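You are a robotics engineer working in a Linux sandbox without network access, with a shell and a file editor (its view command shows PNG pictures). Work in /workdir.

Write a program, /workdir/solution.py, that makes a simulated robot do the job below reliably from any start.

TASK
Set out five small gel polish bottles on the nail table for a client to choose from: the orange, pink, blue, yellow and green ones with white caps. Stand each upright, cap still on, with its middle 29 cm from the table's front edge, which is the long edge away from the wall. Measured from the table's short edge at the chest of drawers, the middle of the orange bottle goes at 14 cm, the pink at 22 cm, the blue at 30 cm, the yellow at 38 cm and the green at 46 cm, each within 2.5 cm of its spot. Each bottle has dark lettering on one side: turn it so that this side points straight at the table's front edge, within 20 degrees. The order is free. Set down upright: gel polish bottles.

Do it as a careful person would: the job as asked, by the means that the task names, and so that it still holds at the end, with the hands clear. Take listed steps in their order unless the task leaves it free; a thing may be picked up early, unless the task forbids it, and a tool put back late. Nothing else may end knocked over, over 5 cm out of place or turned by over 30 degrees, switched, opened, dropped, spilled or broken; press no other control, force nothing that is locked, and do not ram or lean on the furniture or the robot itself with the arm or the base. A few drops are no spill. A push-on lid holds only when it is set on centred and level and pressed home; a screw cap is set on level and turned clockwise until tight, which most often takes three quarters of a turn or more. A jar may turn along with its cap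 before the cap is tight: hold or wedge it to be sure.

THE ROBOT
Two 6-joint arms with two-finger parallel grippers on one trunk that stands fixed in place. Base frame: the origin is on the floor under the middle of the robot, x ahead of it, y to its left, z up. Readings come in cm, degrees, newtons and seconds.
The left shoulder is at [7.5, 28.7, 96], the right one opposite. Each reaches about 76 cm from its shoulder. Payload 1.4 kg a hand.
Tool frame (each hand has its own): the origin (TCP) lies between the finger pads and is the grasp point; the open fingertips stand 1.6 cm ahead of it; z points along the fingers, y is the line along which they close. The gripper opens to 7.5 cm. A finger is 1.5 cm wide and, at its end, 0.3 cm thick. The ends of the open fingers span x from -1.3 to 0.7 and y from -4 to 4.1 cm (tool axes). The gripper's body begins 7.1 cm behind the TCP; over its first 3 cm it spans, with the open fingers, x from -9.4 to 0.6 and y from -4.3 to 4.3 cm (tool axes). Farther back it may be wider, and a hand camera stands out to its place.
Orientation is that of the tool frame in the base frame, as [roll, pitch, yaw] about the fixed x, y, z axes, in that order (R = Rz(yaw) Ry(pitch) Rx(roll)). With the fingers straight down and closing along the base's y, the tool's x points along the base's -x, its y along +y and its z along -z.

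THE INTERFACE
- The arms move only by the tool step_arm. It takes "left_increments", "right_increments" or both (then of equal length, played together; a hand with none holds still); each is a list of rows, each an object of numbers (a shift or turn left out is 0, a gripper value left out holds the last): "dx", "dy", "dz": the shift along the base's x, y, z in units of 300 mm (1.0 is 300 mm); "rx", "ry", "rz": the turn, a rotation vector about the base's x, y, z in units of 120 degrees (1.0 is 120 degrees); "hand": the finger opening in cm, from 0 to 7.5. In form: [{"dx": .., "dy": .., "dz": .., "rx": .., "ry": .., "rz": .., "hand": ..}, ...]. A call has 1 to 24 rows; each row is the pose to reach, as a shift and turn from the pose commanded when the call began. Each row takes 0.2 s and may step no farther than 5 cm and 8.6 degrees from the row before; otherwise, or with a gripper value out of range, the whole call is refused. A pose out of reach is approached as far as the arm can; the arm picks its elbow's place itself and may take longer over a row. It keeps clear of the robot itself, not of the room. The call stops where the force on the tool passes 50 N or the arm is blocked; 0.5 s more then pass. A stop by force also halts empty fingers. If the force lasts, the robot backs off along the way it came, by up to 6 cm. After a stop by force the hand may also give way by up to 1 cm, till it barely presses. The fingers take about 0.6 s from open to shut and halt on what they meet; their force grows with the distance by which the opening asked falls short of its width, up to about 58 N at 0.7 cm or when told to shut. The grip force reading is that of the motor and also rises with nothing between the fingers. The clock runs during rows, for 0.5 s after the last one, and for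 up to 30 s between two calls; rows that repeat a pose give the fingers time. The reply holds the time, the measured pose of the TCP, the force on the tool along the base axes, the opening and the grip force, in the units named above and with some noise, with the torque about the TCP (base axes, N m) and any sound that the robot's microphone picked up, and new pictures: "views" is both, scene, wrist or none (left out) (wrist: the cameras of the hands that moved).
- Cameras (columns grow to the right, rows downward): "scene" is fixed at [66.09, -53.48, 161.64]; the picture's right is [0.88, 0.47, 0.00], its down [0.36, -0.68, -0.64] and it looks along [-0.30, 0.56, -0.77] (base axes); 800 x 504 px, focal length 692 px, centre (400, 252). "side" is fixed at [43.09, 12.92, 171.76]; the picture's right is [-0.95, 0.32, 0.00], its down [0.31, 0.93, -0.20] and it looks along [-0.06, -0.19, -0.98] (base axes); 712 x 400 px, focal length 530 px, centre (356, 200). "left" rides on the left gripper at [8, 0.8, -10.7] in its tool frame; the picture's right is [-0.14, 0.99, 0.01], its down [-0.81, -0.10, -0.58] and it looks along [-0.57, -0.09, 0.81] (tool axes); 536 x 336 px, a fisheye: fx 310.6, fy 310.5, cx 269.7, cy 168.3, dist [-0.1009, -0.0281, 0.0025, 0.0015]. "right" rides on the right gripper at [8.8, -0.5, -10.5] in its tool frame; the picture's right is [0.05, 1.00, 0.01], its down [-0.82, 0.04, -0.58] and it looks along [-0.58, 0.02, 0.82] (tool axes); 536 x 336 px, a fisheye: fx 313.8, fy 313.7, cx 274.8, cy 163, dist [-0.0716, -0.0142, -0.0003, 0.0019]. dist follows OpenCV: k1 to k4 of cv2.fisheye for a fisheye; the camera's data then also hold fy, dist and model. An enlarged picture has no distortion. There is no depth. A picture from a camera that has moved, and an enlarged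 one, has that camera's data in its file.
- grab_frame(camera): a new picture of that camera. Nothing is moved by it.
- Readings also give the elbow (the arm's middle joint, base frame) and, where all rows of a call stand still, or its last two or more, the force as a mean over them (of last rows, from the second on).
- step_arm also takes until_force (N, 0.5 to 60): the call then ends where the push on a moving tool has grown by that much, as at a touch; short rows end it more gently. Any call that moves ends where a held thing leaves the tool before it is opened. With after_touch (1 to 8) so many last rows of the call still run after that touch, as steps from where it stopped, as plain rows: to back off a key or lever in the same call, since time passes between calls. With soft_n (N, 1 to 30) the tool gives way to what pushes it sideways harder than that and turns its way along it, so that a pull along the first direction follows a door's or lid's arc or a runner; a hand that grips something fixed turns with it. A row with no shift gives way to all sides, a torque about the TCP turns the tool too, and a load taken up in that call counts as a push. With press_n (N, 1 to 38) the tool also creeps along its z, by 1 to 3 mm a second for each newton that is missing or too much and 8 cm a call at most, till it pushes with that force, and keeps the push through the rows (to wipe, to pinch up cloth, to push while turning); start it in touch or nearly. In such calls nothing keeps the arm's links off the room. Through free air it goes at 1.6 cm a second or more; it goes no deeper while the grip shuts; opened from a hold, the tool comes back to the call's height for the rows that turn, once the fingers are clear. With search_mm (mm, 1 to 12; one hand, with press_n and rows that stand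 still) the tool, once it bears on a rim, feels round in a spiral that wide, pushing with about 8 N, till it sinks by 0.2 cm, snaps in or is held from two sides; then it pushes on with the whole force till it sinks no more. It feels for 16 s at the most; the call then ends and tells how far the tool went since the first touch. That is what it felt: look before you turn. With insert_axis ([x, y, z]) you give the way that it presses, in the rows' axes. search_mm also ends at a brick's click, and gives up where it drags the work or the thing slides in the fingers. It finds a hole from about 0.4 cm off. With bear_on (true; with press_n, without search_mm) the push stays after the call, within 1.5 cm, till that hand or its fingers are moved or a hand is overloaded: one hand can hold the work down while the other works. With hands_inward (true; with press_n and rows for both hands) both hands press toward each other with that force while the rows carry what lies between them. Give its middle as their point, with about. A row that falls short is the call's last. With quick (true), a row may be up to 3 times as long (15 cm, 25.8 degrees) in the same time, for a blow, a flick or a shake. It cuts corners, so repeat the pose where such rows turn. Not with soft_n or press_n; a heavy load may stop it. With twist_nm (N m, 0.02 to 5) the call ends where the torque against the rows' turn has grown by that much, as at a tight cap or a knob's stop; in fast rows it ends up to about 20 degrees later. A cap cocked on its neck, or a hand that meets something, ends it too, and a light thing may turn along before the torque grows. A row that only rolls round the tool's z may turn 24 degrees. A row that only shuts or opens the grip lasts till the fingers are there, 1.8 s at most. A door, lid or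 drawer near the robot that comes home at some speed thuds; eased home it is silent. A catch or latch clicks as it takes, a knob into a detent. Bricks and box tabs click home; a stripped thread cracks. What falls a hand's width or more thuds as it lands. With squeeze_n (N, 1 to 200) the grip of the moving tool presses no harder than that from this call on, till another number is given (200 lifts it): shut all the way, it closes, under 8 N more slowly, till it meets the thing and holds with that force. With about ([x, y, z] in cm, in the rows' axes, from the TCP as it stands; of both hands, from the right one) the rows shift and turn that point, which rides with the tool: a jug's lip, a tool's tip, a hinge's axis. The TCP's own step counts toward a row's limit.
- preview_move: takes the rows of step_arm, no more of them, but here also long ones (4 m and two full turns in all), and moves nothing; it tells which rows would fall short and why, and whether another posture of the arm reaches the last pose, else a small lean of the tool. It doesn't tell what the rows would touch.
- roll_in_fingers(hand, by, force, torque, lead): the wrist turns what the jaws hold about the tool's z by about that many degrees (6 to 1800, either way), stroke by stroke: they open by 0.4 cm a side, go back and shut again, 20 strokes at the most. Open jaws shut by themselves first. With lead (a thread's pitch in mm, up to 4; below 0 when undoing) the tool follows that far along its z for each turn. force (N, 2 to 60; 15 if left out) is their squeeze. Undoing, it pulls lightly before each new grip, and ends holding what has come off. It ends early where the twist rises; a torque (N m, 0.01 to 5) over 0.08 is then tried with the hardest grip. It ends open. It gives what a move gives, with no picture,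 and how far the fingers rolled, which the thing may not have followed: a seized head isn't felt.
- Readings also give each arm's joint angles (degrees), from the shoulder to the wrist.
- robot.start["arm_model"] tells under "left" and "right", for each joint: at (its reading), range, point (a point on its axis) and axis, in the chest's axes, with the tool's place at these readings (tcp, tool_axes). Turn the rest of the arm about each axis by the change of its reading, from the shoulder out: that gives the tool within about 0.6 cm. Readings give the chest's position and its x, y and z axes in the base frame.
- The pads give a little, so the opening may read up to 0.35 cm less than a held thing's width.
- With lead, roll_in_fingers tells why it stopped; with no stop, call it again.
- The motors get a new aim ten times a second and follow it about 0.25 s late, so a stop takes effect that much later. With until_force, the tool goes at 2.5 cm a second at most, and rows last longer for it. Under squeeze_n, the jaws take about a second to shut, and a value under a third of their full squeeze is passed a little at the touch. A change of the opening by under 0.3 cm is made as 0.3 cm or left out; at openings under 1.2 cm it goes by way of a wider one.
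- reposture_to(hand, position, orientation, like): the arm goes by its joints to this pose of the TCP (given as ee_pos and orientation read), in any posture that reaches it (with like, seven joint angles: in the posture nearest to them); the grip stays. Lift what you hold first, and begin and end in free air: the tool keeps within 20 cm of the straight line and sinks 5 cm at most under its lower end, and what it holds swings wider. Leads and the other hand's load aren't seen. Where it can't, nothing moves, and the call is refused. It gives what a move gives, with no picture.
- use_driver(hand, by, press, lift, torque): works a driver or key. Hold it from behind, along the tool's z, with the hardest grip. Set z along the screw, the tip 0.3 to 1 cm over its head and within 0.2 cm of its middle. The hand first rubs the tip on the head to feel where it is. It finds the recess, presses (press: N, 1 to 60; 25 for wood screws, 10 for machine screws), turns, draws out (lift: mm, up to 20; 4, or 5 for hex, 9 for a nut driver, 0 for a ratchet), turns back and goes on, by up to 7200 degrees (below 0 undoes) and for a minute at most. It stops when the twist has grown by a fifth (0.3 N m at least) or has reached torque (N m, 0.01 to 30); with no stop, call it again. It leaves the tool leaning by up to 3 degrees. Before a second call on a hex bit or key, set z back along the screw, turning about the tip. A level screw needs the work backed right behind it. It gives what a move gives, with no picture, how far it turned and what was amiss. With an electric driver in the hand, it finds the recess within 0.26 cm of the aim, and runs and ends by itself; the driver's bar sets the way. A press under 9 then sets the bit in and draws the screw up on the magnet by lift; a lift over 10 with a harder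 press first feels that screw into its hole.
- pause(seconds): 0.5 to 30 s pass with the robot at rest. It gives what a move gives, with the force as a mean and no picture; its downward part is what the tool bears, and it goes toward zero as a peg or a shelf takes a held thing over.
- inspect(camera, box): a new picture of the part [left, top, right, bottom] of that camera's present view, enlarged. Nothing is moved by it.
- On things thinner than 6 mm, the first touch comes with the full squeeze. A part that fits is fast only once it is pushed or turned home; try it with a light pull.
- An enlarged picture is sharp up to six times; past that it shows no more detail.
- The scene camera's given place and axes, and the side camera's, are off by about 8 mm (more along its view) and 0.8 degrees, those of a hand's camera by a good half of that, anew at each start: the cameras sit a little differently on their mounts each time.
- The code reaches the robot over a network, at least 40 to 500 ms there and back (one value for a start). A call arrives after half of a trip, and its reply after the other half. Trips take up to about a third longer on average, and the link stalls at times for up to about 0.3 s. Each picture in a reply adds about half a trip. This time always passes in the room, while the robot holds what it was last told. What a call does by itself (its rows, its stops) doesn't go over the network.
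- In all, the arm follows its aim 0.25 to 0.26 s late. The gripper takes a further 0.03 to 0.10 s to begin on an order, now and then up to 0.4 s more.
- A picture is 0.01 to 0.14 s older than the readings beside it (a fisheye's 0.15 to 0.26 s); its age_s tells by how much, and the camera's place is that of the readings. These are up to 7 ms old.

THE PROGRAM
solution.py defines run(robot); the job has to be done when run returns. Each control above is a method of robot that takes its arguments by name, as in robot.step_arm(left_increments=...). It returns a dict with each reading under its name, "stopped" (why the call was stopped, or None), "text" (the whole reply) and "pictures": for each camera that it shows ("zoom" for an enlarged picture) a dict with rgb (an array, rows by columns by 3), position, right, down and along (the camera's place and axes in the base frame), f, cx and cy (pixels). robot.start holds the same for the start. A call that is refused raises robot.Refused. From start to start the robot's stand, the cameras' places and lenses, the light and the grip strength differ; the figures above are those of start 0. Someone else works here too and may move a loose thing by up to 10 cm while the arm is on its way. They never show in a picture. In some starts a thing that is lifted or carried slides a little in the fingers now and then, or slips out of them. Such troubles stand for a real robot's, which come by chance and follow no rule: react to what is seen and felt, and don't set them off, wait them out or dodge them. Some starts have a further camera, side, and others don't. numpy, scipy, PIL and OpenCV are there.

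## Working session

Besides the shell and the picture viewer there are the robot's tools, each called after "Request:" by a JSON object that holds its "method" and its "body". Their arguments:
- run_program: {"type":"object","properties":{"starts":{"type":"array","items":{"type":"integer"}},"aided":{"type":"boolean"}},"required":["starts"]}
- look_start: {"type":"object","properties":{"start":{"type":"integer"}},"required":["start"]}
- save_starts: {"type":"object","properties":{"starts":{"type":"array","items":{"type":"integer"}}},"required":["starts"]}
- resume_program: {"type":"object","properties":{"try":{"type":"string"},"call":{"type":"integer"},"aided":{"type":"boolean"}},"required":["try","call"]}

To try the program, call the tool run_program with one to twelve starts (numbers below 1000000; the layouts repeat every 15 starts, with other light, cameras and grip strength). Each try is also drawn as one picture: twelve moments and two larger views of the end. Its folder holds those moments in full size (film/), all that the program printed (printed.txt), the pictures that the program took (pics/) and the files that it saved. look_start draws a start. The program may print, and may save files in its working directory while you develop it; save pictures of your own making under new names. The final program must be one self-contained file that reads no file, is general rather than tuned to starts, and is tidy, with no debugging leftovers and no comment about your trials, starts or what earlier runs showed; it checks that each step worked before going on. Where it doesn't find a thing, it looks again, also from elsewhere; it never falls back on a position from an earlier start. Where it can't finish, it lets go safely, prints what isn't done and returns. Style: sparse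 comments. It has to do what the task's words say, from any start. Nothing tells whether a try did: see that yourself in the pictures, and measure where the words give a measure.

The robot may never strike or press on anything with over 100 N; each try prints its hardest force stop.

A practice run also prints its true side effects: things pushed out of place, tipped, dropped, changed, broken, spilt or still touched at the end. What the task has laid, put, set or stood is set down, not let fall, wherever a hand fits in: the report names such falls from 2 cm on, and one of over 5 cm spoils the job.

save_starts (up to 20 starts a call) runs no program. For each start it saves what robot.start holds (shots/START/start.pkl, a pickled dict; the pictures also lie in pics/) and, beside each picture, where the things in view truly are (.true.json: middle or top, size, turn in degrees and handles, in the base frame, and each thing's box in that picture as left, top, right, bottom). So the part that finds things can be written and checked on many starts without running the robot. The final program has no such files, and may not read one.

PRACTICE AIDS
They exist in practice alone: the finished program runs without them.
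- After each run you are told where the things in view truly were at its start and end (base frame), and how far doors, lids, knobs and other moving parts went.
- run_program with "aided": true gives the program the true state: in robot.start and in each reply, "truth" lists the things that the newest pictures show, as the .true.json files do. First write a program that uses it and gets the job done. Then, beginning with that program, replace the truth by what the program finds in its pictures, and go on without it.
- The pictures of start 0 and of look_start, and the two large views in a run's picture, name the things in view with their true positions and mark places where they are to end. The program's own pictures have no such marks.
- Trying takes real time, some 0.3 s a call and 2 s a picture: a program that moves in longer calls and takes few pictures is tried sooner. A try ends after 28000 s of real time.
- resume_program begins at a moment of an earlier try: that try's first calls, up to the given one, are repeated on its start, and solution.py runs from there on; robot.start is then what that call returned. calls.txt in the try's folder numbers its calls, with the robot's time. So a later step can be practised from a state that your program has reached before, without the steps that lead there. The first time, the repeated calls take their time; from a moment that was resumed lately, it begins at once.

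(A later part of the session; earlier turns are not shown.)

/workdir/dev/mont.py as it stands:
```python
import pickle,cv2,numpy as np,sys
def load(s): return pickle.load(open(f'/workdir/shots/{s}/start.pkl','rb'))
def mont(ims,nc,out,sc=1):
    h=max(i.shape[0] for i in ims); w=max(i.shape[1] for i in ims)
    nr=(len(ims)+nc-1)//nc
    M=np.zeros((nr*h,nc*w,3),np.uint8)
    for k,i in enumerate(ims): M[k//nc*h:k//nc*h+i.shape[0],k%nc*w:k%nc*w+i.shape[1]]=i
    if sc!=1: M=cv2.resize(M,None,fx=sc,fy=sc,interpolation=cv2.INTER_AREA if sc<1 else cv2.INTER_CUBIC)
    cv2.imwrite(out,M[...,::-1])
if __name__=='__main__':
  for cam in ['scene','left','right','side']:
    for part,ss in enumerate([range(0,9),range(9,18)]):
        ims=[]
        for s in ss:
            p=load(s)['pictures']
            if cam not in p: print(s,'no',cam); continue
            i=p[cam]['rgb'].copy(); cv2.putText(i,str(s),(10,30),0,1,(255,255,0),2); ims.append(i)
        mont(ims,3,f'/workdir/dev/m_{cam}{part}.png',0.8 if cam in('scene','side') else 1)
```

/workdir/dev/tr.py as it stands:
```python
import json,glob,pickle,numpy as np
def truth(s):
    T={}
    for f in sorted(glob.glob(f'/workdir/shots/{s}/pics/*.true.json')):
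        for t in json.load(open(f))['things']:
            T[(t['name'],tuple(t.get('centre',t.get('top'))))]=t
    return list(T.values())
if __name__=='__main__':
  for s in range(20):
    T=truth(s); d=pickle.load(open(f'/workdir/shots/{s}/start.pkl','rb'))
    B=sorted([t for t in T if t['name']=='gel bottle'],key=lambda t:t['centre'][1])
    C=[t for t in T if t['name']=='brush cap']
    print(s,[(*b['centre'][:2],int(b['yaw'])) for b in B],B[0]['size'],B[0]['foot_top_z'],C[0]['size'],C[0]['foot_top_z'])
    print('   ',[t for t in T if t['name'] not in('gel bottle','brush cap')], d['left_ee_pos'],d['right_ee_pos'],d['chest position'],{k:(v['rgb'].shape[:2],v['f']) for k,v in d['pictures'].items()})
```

Request:
{"method": "save_starts", "body": {"starts": [40,41,42,43,44,45,46,47,48,49,50,51,52,53,54,55,56,57,58,59]}}

```text
shots/40: start.pkl, pics/000_scene.true.json, pics/000_right.true.json, pics/000_left.true.json, pics/000_side.true.json
shots/41: start.pkl, pics/000_scene.true.json, pics/000_right.true.json, pics/000_left.true.json, pics/000_side.true.json
shots/42: start.pkl, pics/000_scene.true.json, pics/000_right.true.json, pics/000_left.true.json, pics/000_side.true.json
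shots/43: start.pkl, pics/000_scene.true.json, pics/000_right.true.json, pics/000_left.true.json, pics/000_side.true.json
shots/44: start.pkl, pics/000_scene.true.json, pics/000_right.true.json, pics/000_left.true.json, pics/000_side.true.json
shots/45: start.pkl, pics/000_scene.true.json, pics/000_right.true.json, pics/000_left.true.json, pics/000_side.true.json
shots/46: start.pkl, pics/000_scene.true.json, pics/000_right.true.json, pics/000_left.true.json, pics/000_side.true.json
shots/47: start.pkl, pics/000_scene.true.json, pics/000_right.true.json, pics/000_left.true.json, pics/000_side.true.json
shots/48: start.pkl, pics/000_scene.true.json, pics/000_right.true.json, pics/000_left.true.json, pics/000_side.true.json
shots/49: start.pkl, pics/000_scene.true.json, pics/000_right.true.json, pics/000_left.true.json, pics/000_side.true.json
shots/50: start.pkl, pics/000_scene.true.json, pics/000_right.true.json, pics/000_left.true.json, pics/000_side.true.json
shots/51: start.pkl, pics/000_scene.true.json, pics/000_right.true.json, pics/000_left.true.json, pics/000_side.true.json
shots/52: start.pkl, pics/000_scene.true.json, pics/000_right.true.json, pics/000_left.true.json, pics/000_side.true.json
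shots/53: start.pkl, pics/000_scene.true.json, pics/000_right.true.json, pics/000_left.true.json, pics/000_side.true.json
shots/54: start.pkl, pics/000_scene.true.json, pics/000_right.true.json, pics/000_left.true.json, pics/000_side.true.json
shots/55: start.pkl, pics/000_scene.true.json, pics/000_right.true.json, pics/000_left.true.json, pics/000_side.true.json
shots/56: start.pkl, pics/000_scene.true.json, pics/000_right.true.json, pics/000_left.true.json, pics/000_side.true.json
shots/57: start.pkl, pics/000_scene.true.json, pics/000_right.true.json, pics/000_left.true.json, pics/000_side.true.json
shots/58: start.pkl, pics/000_scene.true.json, pics/000_right.true.json, pics/000_left.true.json, pics/000_side.true.json
shots/59: start.pkl, pics/000_scene.true.json, pics/000_right.true.json, pics/000_left.true.json, pics/000_side.true.json
```

```bash
cd /workdir
cat > dev/col.py <<'E'
import sys; sys.path.insert(0,'/workdir/dev')
import numpy as np,json,cv2
from mont import load
from tr import truth
rows=[]
for s in range(60):
    d=load(s); B=sorted([tuple(t['centre']) for t in truth(s) if t['name']=='gel bottle'],key=lambda c:c[1])
    T=[t for t in truth(s) if t['name']=='nail table'][0]
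    rel=[int(t['yaw']-T['yaw']) for t in sorted([t for t in truth(s) if t['name']=='gel bottle'],key=lambda t:t['centre'][1])]
    if len(B)!=6 or rel!=[60,-70,-55,-50,50,180]: print(s,rel)
    if 'side' not in d['pictures']: print('noside',s)
    for cam,p in d['pictures'].items():
        im=p['rgb'].astype(np.float32); g=im.min(2); ok=(g>np.percentile(g,75))&(im.max(2)<250)
        w=np.median(im[ok],0); n=im/w; hsv=cv2.cvtColor(n.astype(np.float32),cv2.COLOR_RGB2HSV)
        for t in json.load(open(f'/workdir/shots/{s}/pics/000_{cam}.true.json'))['things']:
            if t['name']=='gel bottle' and 'box' in t:
                l,tp,r,b=t['box']; h=hsv[tp:b,l:r].reshape(-1,3); h=h[(h[:,1]>.2)&(h[:,2]>.35)]
                if len(h)>0.35*(r-l)*(b-tp)>20: rows.append((B.index(tuple(t['centre'])),np.median((h[:,0]+5)%360-5),np.median(h[:,1]),np.median(h[:,2]),w.max(),(im.max(2)>=250).mean()))
rows=np.array(rows)
for i in range(6):
    r=rows[rows[:,0]==i]; print(i,len(r),*[np.round(np.percentile(r[:,k],[0,2,50,98,100]),2) for k in(1,2,3)])
print(np.percentile(rows[:,4],[0,5,50,95,100]),np.percentile(rows[:,5],[50,95,100]))
P=np.array([load(s)['pictures']['scene']['position'] for s in range(60)]); v=P-[45,5,76]; print('elev',np.round(np.percentile(np.degrees(np.arcsin(v[:,2]/np.linalg.norm(v,axis=1))),[0,50,100])),'dist',np.percentile(np.linalg.norm(v,axis=1),[0,50,100]),np.sort(np.degrees(np.arctan2(v[:,1],v[:,0]))).astype(int))
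E
python3 dev/col.py; python3 - <<'E'
import cv2
a=cv2.imread('/workdir/runs/003_start0/pics/012_zoom.png')[110:460,190:380]
import numpy as np
n=a.astype(np.float32)/np.median(a[:15].reshape(-1,3),0); h=cv2.cvtColor(n.astype(np.float32),cv2.COLOR_BGR2HSV)
s=np.repeat(np.clip(h[...,1:2]*300,0,255).astype(np.uint8),3,2)
cv2.imwrite('/workdir/dev/v.png',cv2.resize(np.hstack([a,s])[::-1,::-1],None,fx=2.2,fy=2.2,interpolation=cv2.INTER_CUBIC))
E
```

```text
0 240 [-1.18  0.23  8.14 15.07 15.78] [0.29 0.35 0.5  0.6  0.64] [0.55 0.59 0.71 0.85 1.02]
1 213 [332.55 334.07 342.56 350.35 351.15] [0.26 0.29 0.34 0.38 0.39] [0.49 0.5  0.64 0.85 0.99]
2 198 [204.67 205.88 210.49 215.56 216.83] [0.28 0.3  0.35 0.41 0.41] [0.42 0.46 0.64 0.82 0.9 ]
3 216 [42.14 45.35 49.67 54.08 55.45] [0.28 0.32 0.44 0.53 0.55] [0.59 0.62 0.77 0.9  0.93]
4 143 [144.36 146.05 152.92 161.59 163.01] [0.25 0.25 0.27 0.31 0.31] [0.54 0.57 0.67 0.79 0.82]
5 117 [259.52 260.72 265.65 269.12 274.62] [0.23 0.24 0.26 0.29 0.29] [0.5  0.51 0.59 0.69 0.73]
[123.  162.6 193.  221.  245. ] [5.55259417e-05 2.11035815e-02 1.75235615e-01]
elev [35. 53. 69.] dist [ 76.52434253 101.58934529 143.62193878] [-116 -109 -108 -108  -98  -91  -90  -90  -89  -89  -88  -88  -87  -87
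  -86  -83  -82  -81  -81  -81  -78  -78  -74  -74  -72  -72  -70  -68
  -66  -66  -65  -64  -64  -64  -56  -55  -40  -38  -36  -31  -30  -16
    4   20   22   26   27   27   33   33   33   34   43   54   54   62
   71   73   76   99]
```

View /workdir/dev/v.png

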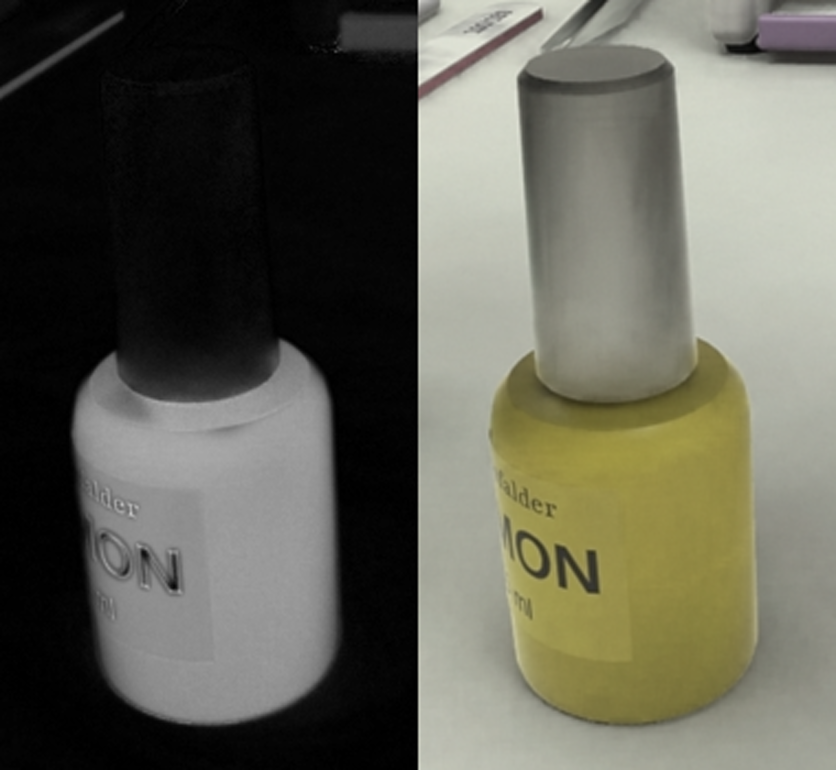

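```bash
cd /workdir; mkdir -p src; cat > src/1_vision.py <<'E'
"""Sets out five gel polish bottles in a row, lettering toward the table's front edge.

Lengths are in cm, angles in degrees, places in the robot's base frame.
"""
import itertools
from dataclasses import dataclass, field

import cv2
import numpy as np
from scipy import ndimage
from scipy.optimize import least_squares
from scipy.spatial.transform import Rotation

FROM_FRONT_EDGE = 29.0
FROM_SHORT_EDGE = {"orange": 14.0, "pink": 22.0, "blue": 30.0, "yellow": 38.0, "green": 46.0}
HUES = {"orange": 9, "pink": 341, "blue": 210, "yellow": 50, "green": 153, "purple": 266}

# A bottle of nominal size. The profile holds (height over the body's middle, radius).
PROFILE = np.array([[-1.8, 1.27], [-1.62, 1.39], [1.15, 1.39], [1.5, 1.25], [1.8, 0.9]])
MIDDLE, RADIUS, HEIGHT, CAP_RADIUS = 1.8, 1.4, 7.0, 0.85

UP = np.array([0.0, 0.0, 1.0])
HANDS = ("left", "right")


# ---------------------------------------------------------------- geometry

def wrap(angle):
    return (angle + 180.0) % 360.0 - 180.0


def norm(vector):
    return np.linalg.norm(vector, axis=-1)


def unit(vector):
    return vector / norm(vector)[..., None]


def heading(azimuth):
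    angle = np.radians(azimuth)
    return np.stack([np.cos(angle), np.sin(angle), np.zeros_like(angle)], axis=-1)


def azimuth_of(vector):
    return np.degrees(np.arctan2(vector[..., 1], vector[..., 0]))


def angle_between(a, b):
    return np.degrees(np.arccos(np.clip(unit(a) @ unit(b), -1, 1)))


def turn(vector):
    return cv2.Rodrigues(np.radians(np.asarray(vector, float)))[0]


def across(axis):
    """Two unit vectors that make a right-handed frame with the axis."""
    first = unit(np.cross(np.eye(3)[np.argmin(np.abs(axis))], axis))
    return np.array([first, np.cross(axis, first)])


def on_level(origin, rays, height):
    return origin + rays * ((height - origin[2]) / np.minimum(rays[..., 2:], -1e-3))


@dataclass
class Table:
    corner: np.ndarray
    inward: float

    def point(self, back, along):
        return self.corner + back * heading(self.inward) + along * heading(self.inward + 90)

    def measure(self, points):
        """Distances from the front edge and from the short edge."""
        return (points - self.corner) @ heading(self.inward + np.array([0.0, 90.0])).T


# ---------------------------------------------------------------- pictures

class View:
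    """A picture with its camera; colours are relative to the pale table top."""

    def __init__(self, camera, picture):
        self.camera = camera
        self.told_origin = np.array(picture["position"], float)
        self.told_axes = np.column_stack([picture[key] for key in ("right", "down", "along")])
        self.origin, self.axes = self.told_origin, self.told_axes
        self.focal = np.array([picture["f"], picture.get("fy", picture["f"])])
        self.centre = np.array([picture["cx"], picture["cy"]])
        self.angles = np.linspace(0, 1.25, 1500)
        if picture.get("model") == "fisheye":
            bend = np.polyval([*picture["dist"][::-1], 1], self.angles ** 2)
            self.radii = np.maximum.accumulate(self.angles * bend)
        else:
            self.radii = np.tan(self.angles)

        rgb = np.asarray(picture["rgb"], np.float32)
        self.size = np.array(rgb.shape[1::-1])
        sample = rgb[::3, ::3].reshape(-1, 3)
        paleness = np.where(sample.max(1) < 250, sample.min(1), 0)
        white = np.median(sample[paleness >= np.percentile(paleness, 75)], axis=0)
        self.rgb = cv2.GaussianBlur(rgb, (0, 0), 0.8) / np.maximum(white, 1)
        self.hue, self.saturation, self.value = cv2.split(cv2.cvtColor(self.rgb, cv2.COLOR_RGB2HSV))

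    def correct(self, error):
        self.origin = self.told_origin + error[:3]
        self.axes = turn(error[3:]) @ self.told_axes

    def local_rays(self, pixels):
        flat = (np.asarray(pixels, float) - self.centre) / self.focal + 1e-9
        angle = np.interp(norm(flat), self.radii, self.angles)[..., None]
        return np.concatenate([unit(flat) * np.sin(angle), np.cos(angle)], axis=-1)

    def rays(self, pixels):
        return self.local_rays(pixels) @ self.axes.T

    def pixels(self, points):
        local = (points - self.origin) @ self.axes + 1e-9
        angle = np.arctan2(norm(local[..., :2]), local[..., 2])
        radius = np.interp(angle, self.angles, self.radii, right=10.0)[..., None]
        return self.centre + self.focal * unit(local[..., :2]) * radius

    def shows(self, pixels, margin=0):
        return ((pixels >= margin) & (pixels <= self.size - 1 - margin)).all(-1)


def sample(image, pixels):
    return cv2.remap(image, pixels.astype(np.float32), None, cv2.INTER_LINEAR,
                     borderMode=cv2.BORDER_REPLICATE)


def grow(mask, pixels):
    kernel = cv2.getStructuringElement(cv2.MORPH_ELLIPSE, (2 * pixels + 1,) * 2)
    return cv2.dilate(mask.astype(np.uint8), kernel) > 0


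@dataclass
class Fit:
    middle: np.ndarray
    axis: np.ndarray
    misfit: float


@dataclass
class Outline:
    """A bottle's coloured body, as the planes through the camera that touch it."""
    view: View
    colour: str
    local_normals: np.ndarray
    whole: bool

    def gaps(self, axis, size):
        normals = self.local_normals @ self.view.axes.T
        rise = normals @ axis
        lean = np.sqrt(np.maximum(1 - rise ** 2, 0))
        reach = (np.column_stack([rise, lean]) @ (PROFILE * size).T).max(1)
        weights = np.ones(len(reach))
        for _ in range(6):
            weighted = normals.T * weights
            offset = np.linalg.solve(weighted @ normals + 1e-12 * np.eye(3), -weighted @ reach)
            gaps = normals @ offset + reach
            noise = 0.02 + 0.3 * norm(offset) / self.view.focal[0]
            weights = 1 / (1 + (gaps / noise) ** 2)
        return self.view.origin + offset, gaps

    def fit(self, axis=UP, size=1.0):
        middle, gaps = self.gaps(axis, size)
        return Fit(middle, axis, np.abs(gaps).mean())

    def fit_leaning(self, axis, size):
        """The fit whose axis is free to lean away from the given one."""
        sideways = across(axis)

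        def residuals(lean):
            return np.r_[self.gaps(unit(axis + lean @ sideways), size)[1], 0.05 * lean]

        lean = least_squares(residuals, np.zeros(2), loss="soft_l1", f_scale=0.02, max_nfev=20).x
        return self.fit(unit(axis + lean @ sideways), size)


def trace_outline(view, colour, window, seed):
    hue, saturation, value = view.hue[window], view.saturation[window], view.value[window]
    own_hue = HUES[colour] + np.median(wrap(hue[seed] - HUES[colour]))
    if min(HUES, key=lambda name: abs(wrap(HUES[name] - own_hue))) != colour:
        return None
    off = np.radians(hue - own_hue)
    likeness = saturation * (np.cos(off) - 2.5 * np.maximum(np.abs(np.sin(off)) - 0.15, 0))
    likeness = np.clip(likeness / np.percentile(saturation[seed], 65), 0, 1) * (value > 0.22)
    zoom = int(np.clip(120 / np.sqrt(seed.sum()), 1, 4))
    inside = cv2.resize(likeness, None, fx=zoom, fy=zoom, interpolation=cv2.INTER_LINEAR) > 0.5
    labels, count = ndimage.label(grow(~grow(~inside, 2), 2))
    if count == 0:
        return None
    overlap = np.bincount(labels[::zoom, ::zoom][seed], minlength=count + 1)
    body = labels == 1 + np.argmax(overlap[1:])
    contour = max(cv2.findContours(body.astype(np.uint8), cv2.RETR_EXTERNAL,
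                                   cv2.CHAIN_APPROX_NONE)[0], key=len)
    if body.sum() < 0.5 * cv2.contourArea(cv2.convexHull(contour)):
        return None
    pixels = (contour[:, 0] + 0.5) / zoom - 0.5 + [window[1].start, window[0].start]
    outward = unit(pixels - pixels.mean(0) + 1e-6)
    rays = view.local_rays(pixels + outward * 0.5 / zoom)

    sight = unit(rays.mean(0))
    directions = heading(np.arange(0.0, 360.0, 5.0))[:, :2] @ across(sight)
    extents = (rays / (rays @ sight)[:, None]) @ directions.T
    touching = extents.argmax(0)
    beyond = pixels[touching] + 4 * outward[touching]
    free = view.shows(beyond) & (sample(view.value, beyond[None])[0] > 0.33)
    bare = free & (sample(view.saturation, beyond[None])[0] < 0.2)
    if bare.mean() < 0.5:
        return None
    normals = unit(directions - extents.max(0)[:, None] * sight)
    return Outline(view, colour, normals[free], free.mean() > 0.9)


def find_outlines(view, colour):
    """All patches of this colour that have about the shape of a bottle's body."""
    near_hue = np.abs(wrap(view.hue - HUES[colour])) < 22
    coloured = near_hue & (view.saturation > 0.15) & (view.value > 0.3)
    labels, _ = ndimage.label(grow(~grow(~coloured, 1), 1))
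    outlines = []
    for label, box in enumerate(ndimage.find_objects(labels), 1):
        window = tuple(slice(max(part.start - 8, 0), part.stop + 8) for part in box)
        seed = labels[window] == label
        outline = trace_outline(view, colour, window, seed) if seed.sum() > 40 else None
        if outline and outline.fit().misfit < 0.25:
            outlines.append(outline)
    return outlines


def table_top_mask(view, places):
    """The smooth pale area on which the bottles stand."""
    smooth = np.log(cv2.GaussianBlur(view.rgb, (0, 0), 0.9) + 0.1)
    slope = np.hypot(*np.gradient(smooth.mean(2)))
    flat = (slope < 0.014) & (view.saturation < 0.14) & (view.value > 0.45)
    labels, count = ndimage.label(~grow(~flat, 2))
    ring = heading(np.arange(0.0, 360.0, 20.0))
    pixels = view.pixels(np.concatenate([place + 4.5 * ring for place in places]))
    columns, rows = pixels[view.shows(pixels)].astype(int).T
    votes = np.bincount(labels[rows, columns], minlength=count + 1)
    votes[0] = 0
    return grow((votes > max(2, 0.2 * votes.max()))[labels], 2)


def strongest_line(points, inward, places):
    """Of the lines that have all places on their inner side, the one through most points."""
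    best = np.zeros(len(points), bool)
    for normal in heading(inward + np.arange(-25, 25, 0.5)):
        depth = points @ normal
        ordered = np.sort(depth[depth < (places @ normal).min() - 0.5])
        if len(ordered):
            counts = np.searchsorted(ordered, ordered + 0.5) - np.arange(len(ordered))
            if counts.max() > best.sum():
                best = np.abs(depth - ordered[counts.argmax()] - 0.25) <= 0.25
    return best


def find_edges(view, places):
    """Camera rays to points on the table's front edge (0) and on its short edge (1)."""
    height = places[0, 2]
    top = table_top_mask(view, places)
    rows, columns = np.nonzero(top & grow(~top, 1))
    pixels = np.column_stack([columns, rows]).astype(float)
    down, right = np.gradient(cv2.GaussianBlur(top.astype(np.float32), (0, 0), 3))
    outward = -unit(np.column_stack([right[rows, columns], down[rows, columns]]) + 1e-9)
    if len(pixels) < 50:
        return {}

    steps = np.arange(-1.0, 5.1, 0.25)
    strips = pixels[:, None] + steps[:, None] * outward[:, None]
    drop = -np.gradient(sample(view.rgb.min(2), strips), steps, axis=1)
    weights = np.maximum(drop - 0.6 * drop.max(1, keepdims=True), 0) + 1e-9
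    pixels += outward * (weights @ steps / weights.sum(1))[:, None]
    points = on_level(view.origin, view.rays(pixels), height)
    sideways = outward[:, ::-1] * [1, -1]
    facing = azimuth_of(on_level(view.origin, view.rays(pixels + sideways), height) - points) + 90
    usable = (drop.max(1) > 0.012) & (norm(points - places.mean(0)) < 55) & view.shows(pixels, 6)
    usable &= view.local_rays(pixels)[:, 2] > 0.55

    edges = {}
    for edge, inward in enumerate((0.0, 90.0)):
        chosen = points[usable & (np.abs(wrap(facing - inward)) < 35)]
        line = chosen[strongest_line(chosen, inward, places)]
        if len(line) < 40:
            continue
        middle = line.mean(0)
        direction = np.linalg.svd(line - middle, full_matrices=False)[2][0]
        ends = np.percentile((line - middle) @ direction, [5, 50, 95])
        if ends[-1] - ends[0] > 8:
            edges[edge] = unit(middle + ends[:, None] * direction - view.origin) @ view.axes
    return edges


# ---------------------------------------------------------------- mapping

@dataclass
class Sighting:
    """What one picture shows: outlines and camera rays by colour, and the table's edges."""
    view: View
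    outlines: dict = field(default_factory=dict)
    rays: dict = field(default_factory=dict)
    edges: dict = field(default_factory=dict)

    def place(self, colour, height):
        return on_level(self.view.origin, self.view.axes @ self.rays[colour], height)


def sight(view, height=None):
    """Finds the bottles within the arms' range; the table's height is used where known."""
    sighting = Sighting(view)
    feet = []
    for colour in HUES:
        found = []
        for outline in find_outlines(view, colour):
            fit = outline.fit()
            ray = fit.middle - view.origin
            place = fit.middle if height is None else on_level(view.origin, ray, height + MIDDLE)
            oddness = abs(np.log(norm(ray) / norm(place - view.origin)))
            if 15 < place[0] < 75 and abs(place[1]) < 60 and 50 < place[2] < 100 and oddness < 0.25:
                found.append((fit.misfit + oddness / 2, outline, ray, place))
        if found:
            _, outline, ray, place = min(found, key=lambda item: item[0])
            sighting.outlines[colour] = outline
            sighting.rays[colour] = unit(ray) @ view.axes
            feet.append(place[2] - MIDDLE)
    if feet:
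        level = np.median(feet)
        places = [sighting.place(colour, level + MIDDLE) - MIDDLE * UP for colour in sighting.rays]
        sighting.edges = find_edges(view, np.array(places))
    return sighting


def rough_height(sightings):
    feet = [outline.fit().middle[2] - MIDDLE
            for sighting in sightings for outline in sighting.outlines.values()]
    return np.median(feet) if feet else None


def rough_table(sightings, height):
    lines = [[on_level(s.view.origin, s.edges[edge] @ s.view.axes.T, height)
              for s in sightings if edge in s.edges] for edge in (0, 1)]
    if not all(lines):
        return None
    inward = np.median([wrap(2 * azimuth_of(line[-1] - line[0]) - 180) / 2 for line in lines[0]])
    table = Table(height * UP, inward)
    offsets = [np.median([table.measure(line[1])[edge] for line in lines[edge]]) for edge in (0, 1)]
    return Table(table.point(*offsets), inward)


def soften(errors):
    """Keeps a wrong detection from pulling much on a fit."""
    squared = np.sum(errors ** 2, axis=-1, keepdims=True) / 4 + 1e-12
    return errors * np.sqrt(np.log1p(squared) / squared)


def adjust(moments, table):
    """Fits the table, the bottles and the cameras' errors to all sightings at once.

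    The sightings of one moment share the bottles' places. The views are left corrected.
    """
    cameras, bottles, links = {}, {}, []
    for moment, sightings in enumerate(moments):
        for s in sightings:
            key = (s.view.camera, moment if s.view.camera in HANDS else None)
            cameras.setdefault(key, len(cameras))
            for colour in s.rays:
                place = s.place(colour, table.corner[2] + MIDDLE)
                bottles.setdefault((moment, colour), []).append(place[:2])
            seen = [list(bottles).index((moment, colour)) for colour in s.rays]
            doubt = np.array([[1.0 if o.whole else 4.0] for o in s.outlines.values()])
            links.append((s, cameras[key], seen, np.array(list(s.rays.values())), doubt))
    spread = np.ravel([[0.6] * 3 + [2.5] * 3 if camera in HANDS else [0.8] * 3 + [0.6] * 3
                       for camera, _ in cameras])
    first_bottle = 4 + len(spread)

    def residuals(values, noise):
        trial = Table(values[:3], values[3])
        errors = values[4:first_bottle]
        places = values[first_bottle:].reshape(-1, 2)
        parts = [errors / spread]
        for s, camera, seen, rays, doubt in links:
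            view = s.view
            view.correct(errors[6 * camera:6 * camera + 6])
            if seen:
                found = on_level(view.origin, rays @ view.axes.T, values[2] + MIDDLE)[:, :2]
                parts.append(soften((found - places[seen]) / (noise * doubt)).ravel())
            for edge, edge_rays in s.edges.items():
                found = on_level(view.origin, edge_rays @ view.axes.T, values[2])
                parts.append(soften(trial.measure(found)[:, edge] / (1.5 * noise)))
        return np.concatenate(parts)

    values = np.concatenate([table.corner, [table.inward], np.zeros(len(spread)),
                             *(np.median(places, axis=0) for places in bottles.values())])
    for noise in (1.0, 0.3, 0.08):
        values = least_squares(residuals, values, args=(noise,), ftol=1e-3, max_nfev=15).x
    residuals(values, 1.0)
    return Table(values[:3], values[3])
E
cat > dev/t1.py <<'E'
import sys,time; sys.path.insert(0,'/workdir/dev')
from mont import load,mont
from tr import truth
exec(open('/workdir/src/1_vision.py').read())
def true_table(T):
    t=[t for t in T if t['name']=='nail table'][0]; k=t['size'][0]/144
    B=sorted([np.array(b['centre']) for b in T if b['name']=='gel bottle'],key=lambda c:c[1])
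    # yaw from the table's centre to the first bottle (truth yaw is rounded)
    inward=azimuth_of(B[0]-np.array(t['top']))-azimuth_of(np.array([-28.6,-60.2]))
    return Table(np.array(t['top'])-45.9*k*heading(inward)-75*k*heading(inward+90),inward),B
ims=[]
drop=sys.argv[2].split(',') if len(sys.argv)>2 else []
for s in eval(sys.argv[1]):
    d=load(s); t0=time.time(); TT,B=true_table(truth(s))
    V=[View(c,p) for c,p in d['pictures'].items() if c not in drop]
    h=rough_height([sight(v) for v in V]); S=[sight(v,h) for v in V]; t1=time.time()
    tb=rough_table(S,h)
    if tb is None: print(s,'no table'); continue
    tb=adjust([S],tb)
    res=[];rel=[]
    for c,b in zip(HUES,B):
        P=np.array([x.place(c,tb.corner[2]+MIDDLE) for x in S if c in x.rays])
        if len(P): m=np.median(P,0); res.append(norm(P-m).max()); rel.append(tb.measure(m)-TT.measure(b))
    er=[f"{x.view.camera[:2]}{len(x.rays)}:"+','.join('%.1f'%np.abs(tb.measure(on_level(x.view.origin,x.edges[e]@x.view.axes.T,tb.corner[2]))[:,e]).max() if e in x.edges else '-' for e in(0,1)) for x in S]
    print(s,'h%.1f'%(h-TT.corner[2]),np.round(tb.point(29,30)-TT.point(29,30),1),'%.1f'%(tb.inward-TT.inward),'rel',np.round(rel[0],1),np.round(rel[-1],1),'res %.1f'%max(res),*er,'%.1f %.1f'%(t1-t0,time.time()-t1))
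    for x in S:
        im=d['pictures'][x.view.camera]['rgb'].copy()
        for e,r in x.edges.items():
            for p in x.view.pixels(x.view.origin+r@x.view.axes.T): cv2.circle(im,tuple(p.round().astype(int).tolist()),3,(255,0,0) if e else (0,0,255),-1)
        for c,r in x.rays.items(): cv2.putText(im,c[:2],tuple(x.view.pixels(x.view.origin+x.view.axes@r).astype(int).tolist()),0,.5,(0,0,0))
        ims.append(im)
mont(ims[:12],4,'/workdir/dev/v.png',.6)
E
python3 dev/t1.py "range(20)"
```

```text
0 h-1.2 [ 0.8  0.1 -0.1] 0.4 rel [-0.3  0.3] [0.1 0.5] res 0.1 sc6:0.0,0.0 ri3:0.0,0.0 le6:0.0,0.0 si6:0.0,0.0 0.5 0.1
1 h-1.1 [-0.6 -0.6 -0.6] 0.2 rel [-0.2  0.3] [-0.1  0.3] res 0.3 sc6:0.0,0.0 ri6:0.1,0.0 le5:0.0,0.0 si5:0.0,0.0 0.5 0.1
2 h-0.9 [-0.4  0.   0.3] 0.2 rel [-0.4  0.2] [-0.2 -0.3] res 0.1 sc6:0.0,0.0 ri6:0.0,0.0 le6:-,0.0 si6:0.0,0.1 0.5 0.1
3 h-1.9 [-0.1 -0.4  0.1] 0.4 rel [-0.3  0.2] [-0.2 -0.2] res 0.1 sc6:0.0,0.1 ri3:0.0,0.0 le6:0.0,0.0 si5:0.0,0.0 0.5 0.1
4 h-1.7 [ 0.7 -0.2 -0. ] 0.5 rel [-0.3  0.1] [-0.  0.] res 0.1 sc6:0.0,0.1 ri3:0.0,0.0 le6:0.1,0.0 si5:0.1,0.1 0.5 0.1
5 h-3.2 [0.4 0.2 0.8] 0.2 rel [-0.5  0. ] [-0.2 -0.3] res 0.1 sc6:0.1,0.0 ri5:0.0,0.0 le6:0.0,0.0 si5:0.0,- 0.5 0.1
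6 h-0.3 [-0.2  0.1 -0. ] 0.5 rel [-0.3  0.1] [0.1 0.1] res 0.2 sc5:0.0,0.0 ri6:0.0,0.0 le6:0.0,0.0 si5:0.0,0.0 0.5 0.1
7 h-0.8 [-0.3  0.2  0.2] 0.6 rel [-0.3  0.2] [-0.  0.] res 0.5 sc6:0.0,- ri5:0.0,0.0 le6:0.1,0.0 si6:0.1,0.0 0.5 0.1
8 h-1.2 [0.9 0.3 0.8] 0.4 rel [-0.4  0.1] [-0.3 -0.2] res 0.1 sc6:0.1,0.0 ri6:0.0,0.1 le5:0.0,0.0 si5:0.1,0.0 0.5 0.1
9 h-0.1 [-0.2  0.   0.6] 0.6 rel [-0.4  0. ] [-0.1 -0.2] res 0.1 sc6:0.0,0.0 ri6:-,0.0 le6:0.1,0.0 si5:0.0,10.5 0.5 0.1
10 h-2.7 [-0.5 -0.3  0.1] 0.2 rel [-0.2  0.2] [0. 0.] res 0.4 sc6:0.0,0.1 ri6:0.1,0.1 le5:0.0,0.0 si6:0.0,- 0.5 0.1
11 h-2.8 [ 0.  -0.1 -0.2] 0.5 rel [-0.3  0.2] [-0.1 -0.2] res 0.1 sc6:0.0,- ri4:0.0,0.1 le6:0.1,0.0 si6:0.1,0.0 0.5 0.1
12 h-1.7 [0.2 0.  0.4] 0.5 rel [-0.4  0.1] [-0.1 -0.3] res 0.1 sc6:0.0,0.0 ri6:0.0,0.0 le6:0.0,0.0 si6:0.1,0.0 0.5 0.1
13 h-2.0 [ 0.6 -0.1 -0.8] 0.6 rel [-0.4  0.1] [-0.1 -0. ] res 0.1 sc6:0.0,0.0 ri3:0.0,0.0 le6:0.0,0.0 si5:0.0,0.0 0.5 0.1
14 h-2.7 [0.2 0.3 0.5] 0.4 rel [-0.3  0.2] [0.  0.1] res 0.1 sc6:0.0,0.0 ri3:0.0,0.0 le6:0.1,0.0 si6:0.1,0.0 0.5 0.1
15 h-2.0 [0.8 0.5 0.6] 0.4 rel [-0.5  0. ] [-0.3 -0.3] res 0.2 sc6:0.0,0.0 ri5:0.1,0.0 le6:0.0,0.0 si6:0.0,0.1 0.5 0.1
16 h-2.7 [ 0.1 -0.7 -1.4] 0.4 rel [-0.1  0.3] [0.1 0.7] res 0.2 sc6:0.0,- ri3:0.0,0.1 le6:0.0,0.0 si5:0.0,0.0 0.5 0.1
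17 h-0.9 [-0.2  0.1 -0.3] 0.5 rel [-0.3  0.2] [-0.1  0.1] res 0.1 sc6:0.0,0.0 ri6:0.0,0.0 le6:0.0,0.0 si6:0.0,0.0 0.5 0.1
18 h-1.1 [0.  0.1 0.2] 0.8 rel [-0.3  0.2] [-0.1  0.2] res 0.3 sc6:0.1,0.0 ri4:0.0,0.0 le6:0.0,0.0 si6:0.1,0.0 0.5 0.1
19 h-2.1 [ 0.8 -0.6  0.3] 0.3 rel [-0.3  0.2] [-0.1  0.1] res 0.1 sc6:0.0,0.0 ri2:0.1,0.0 le6:0.0,0.0 si5:0.0,0.0 0.5 0.1
```

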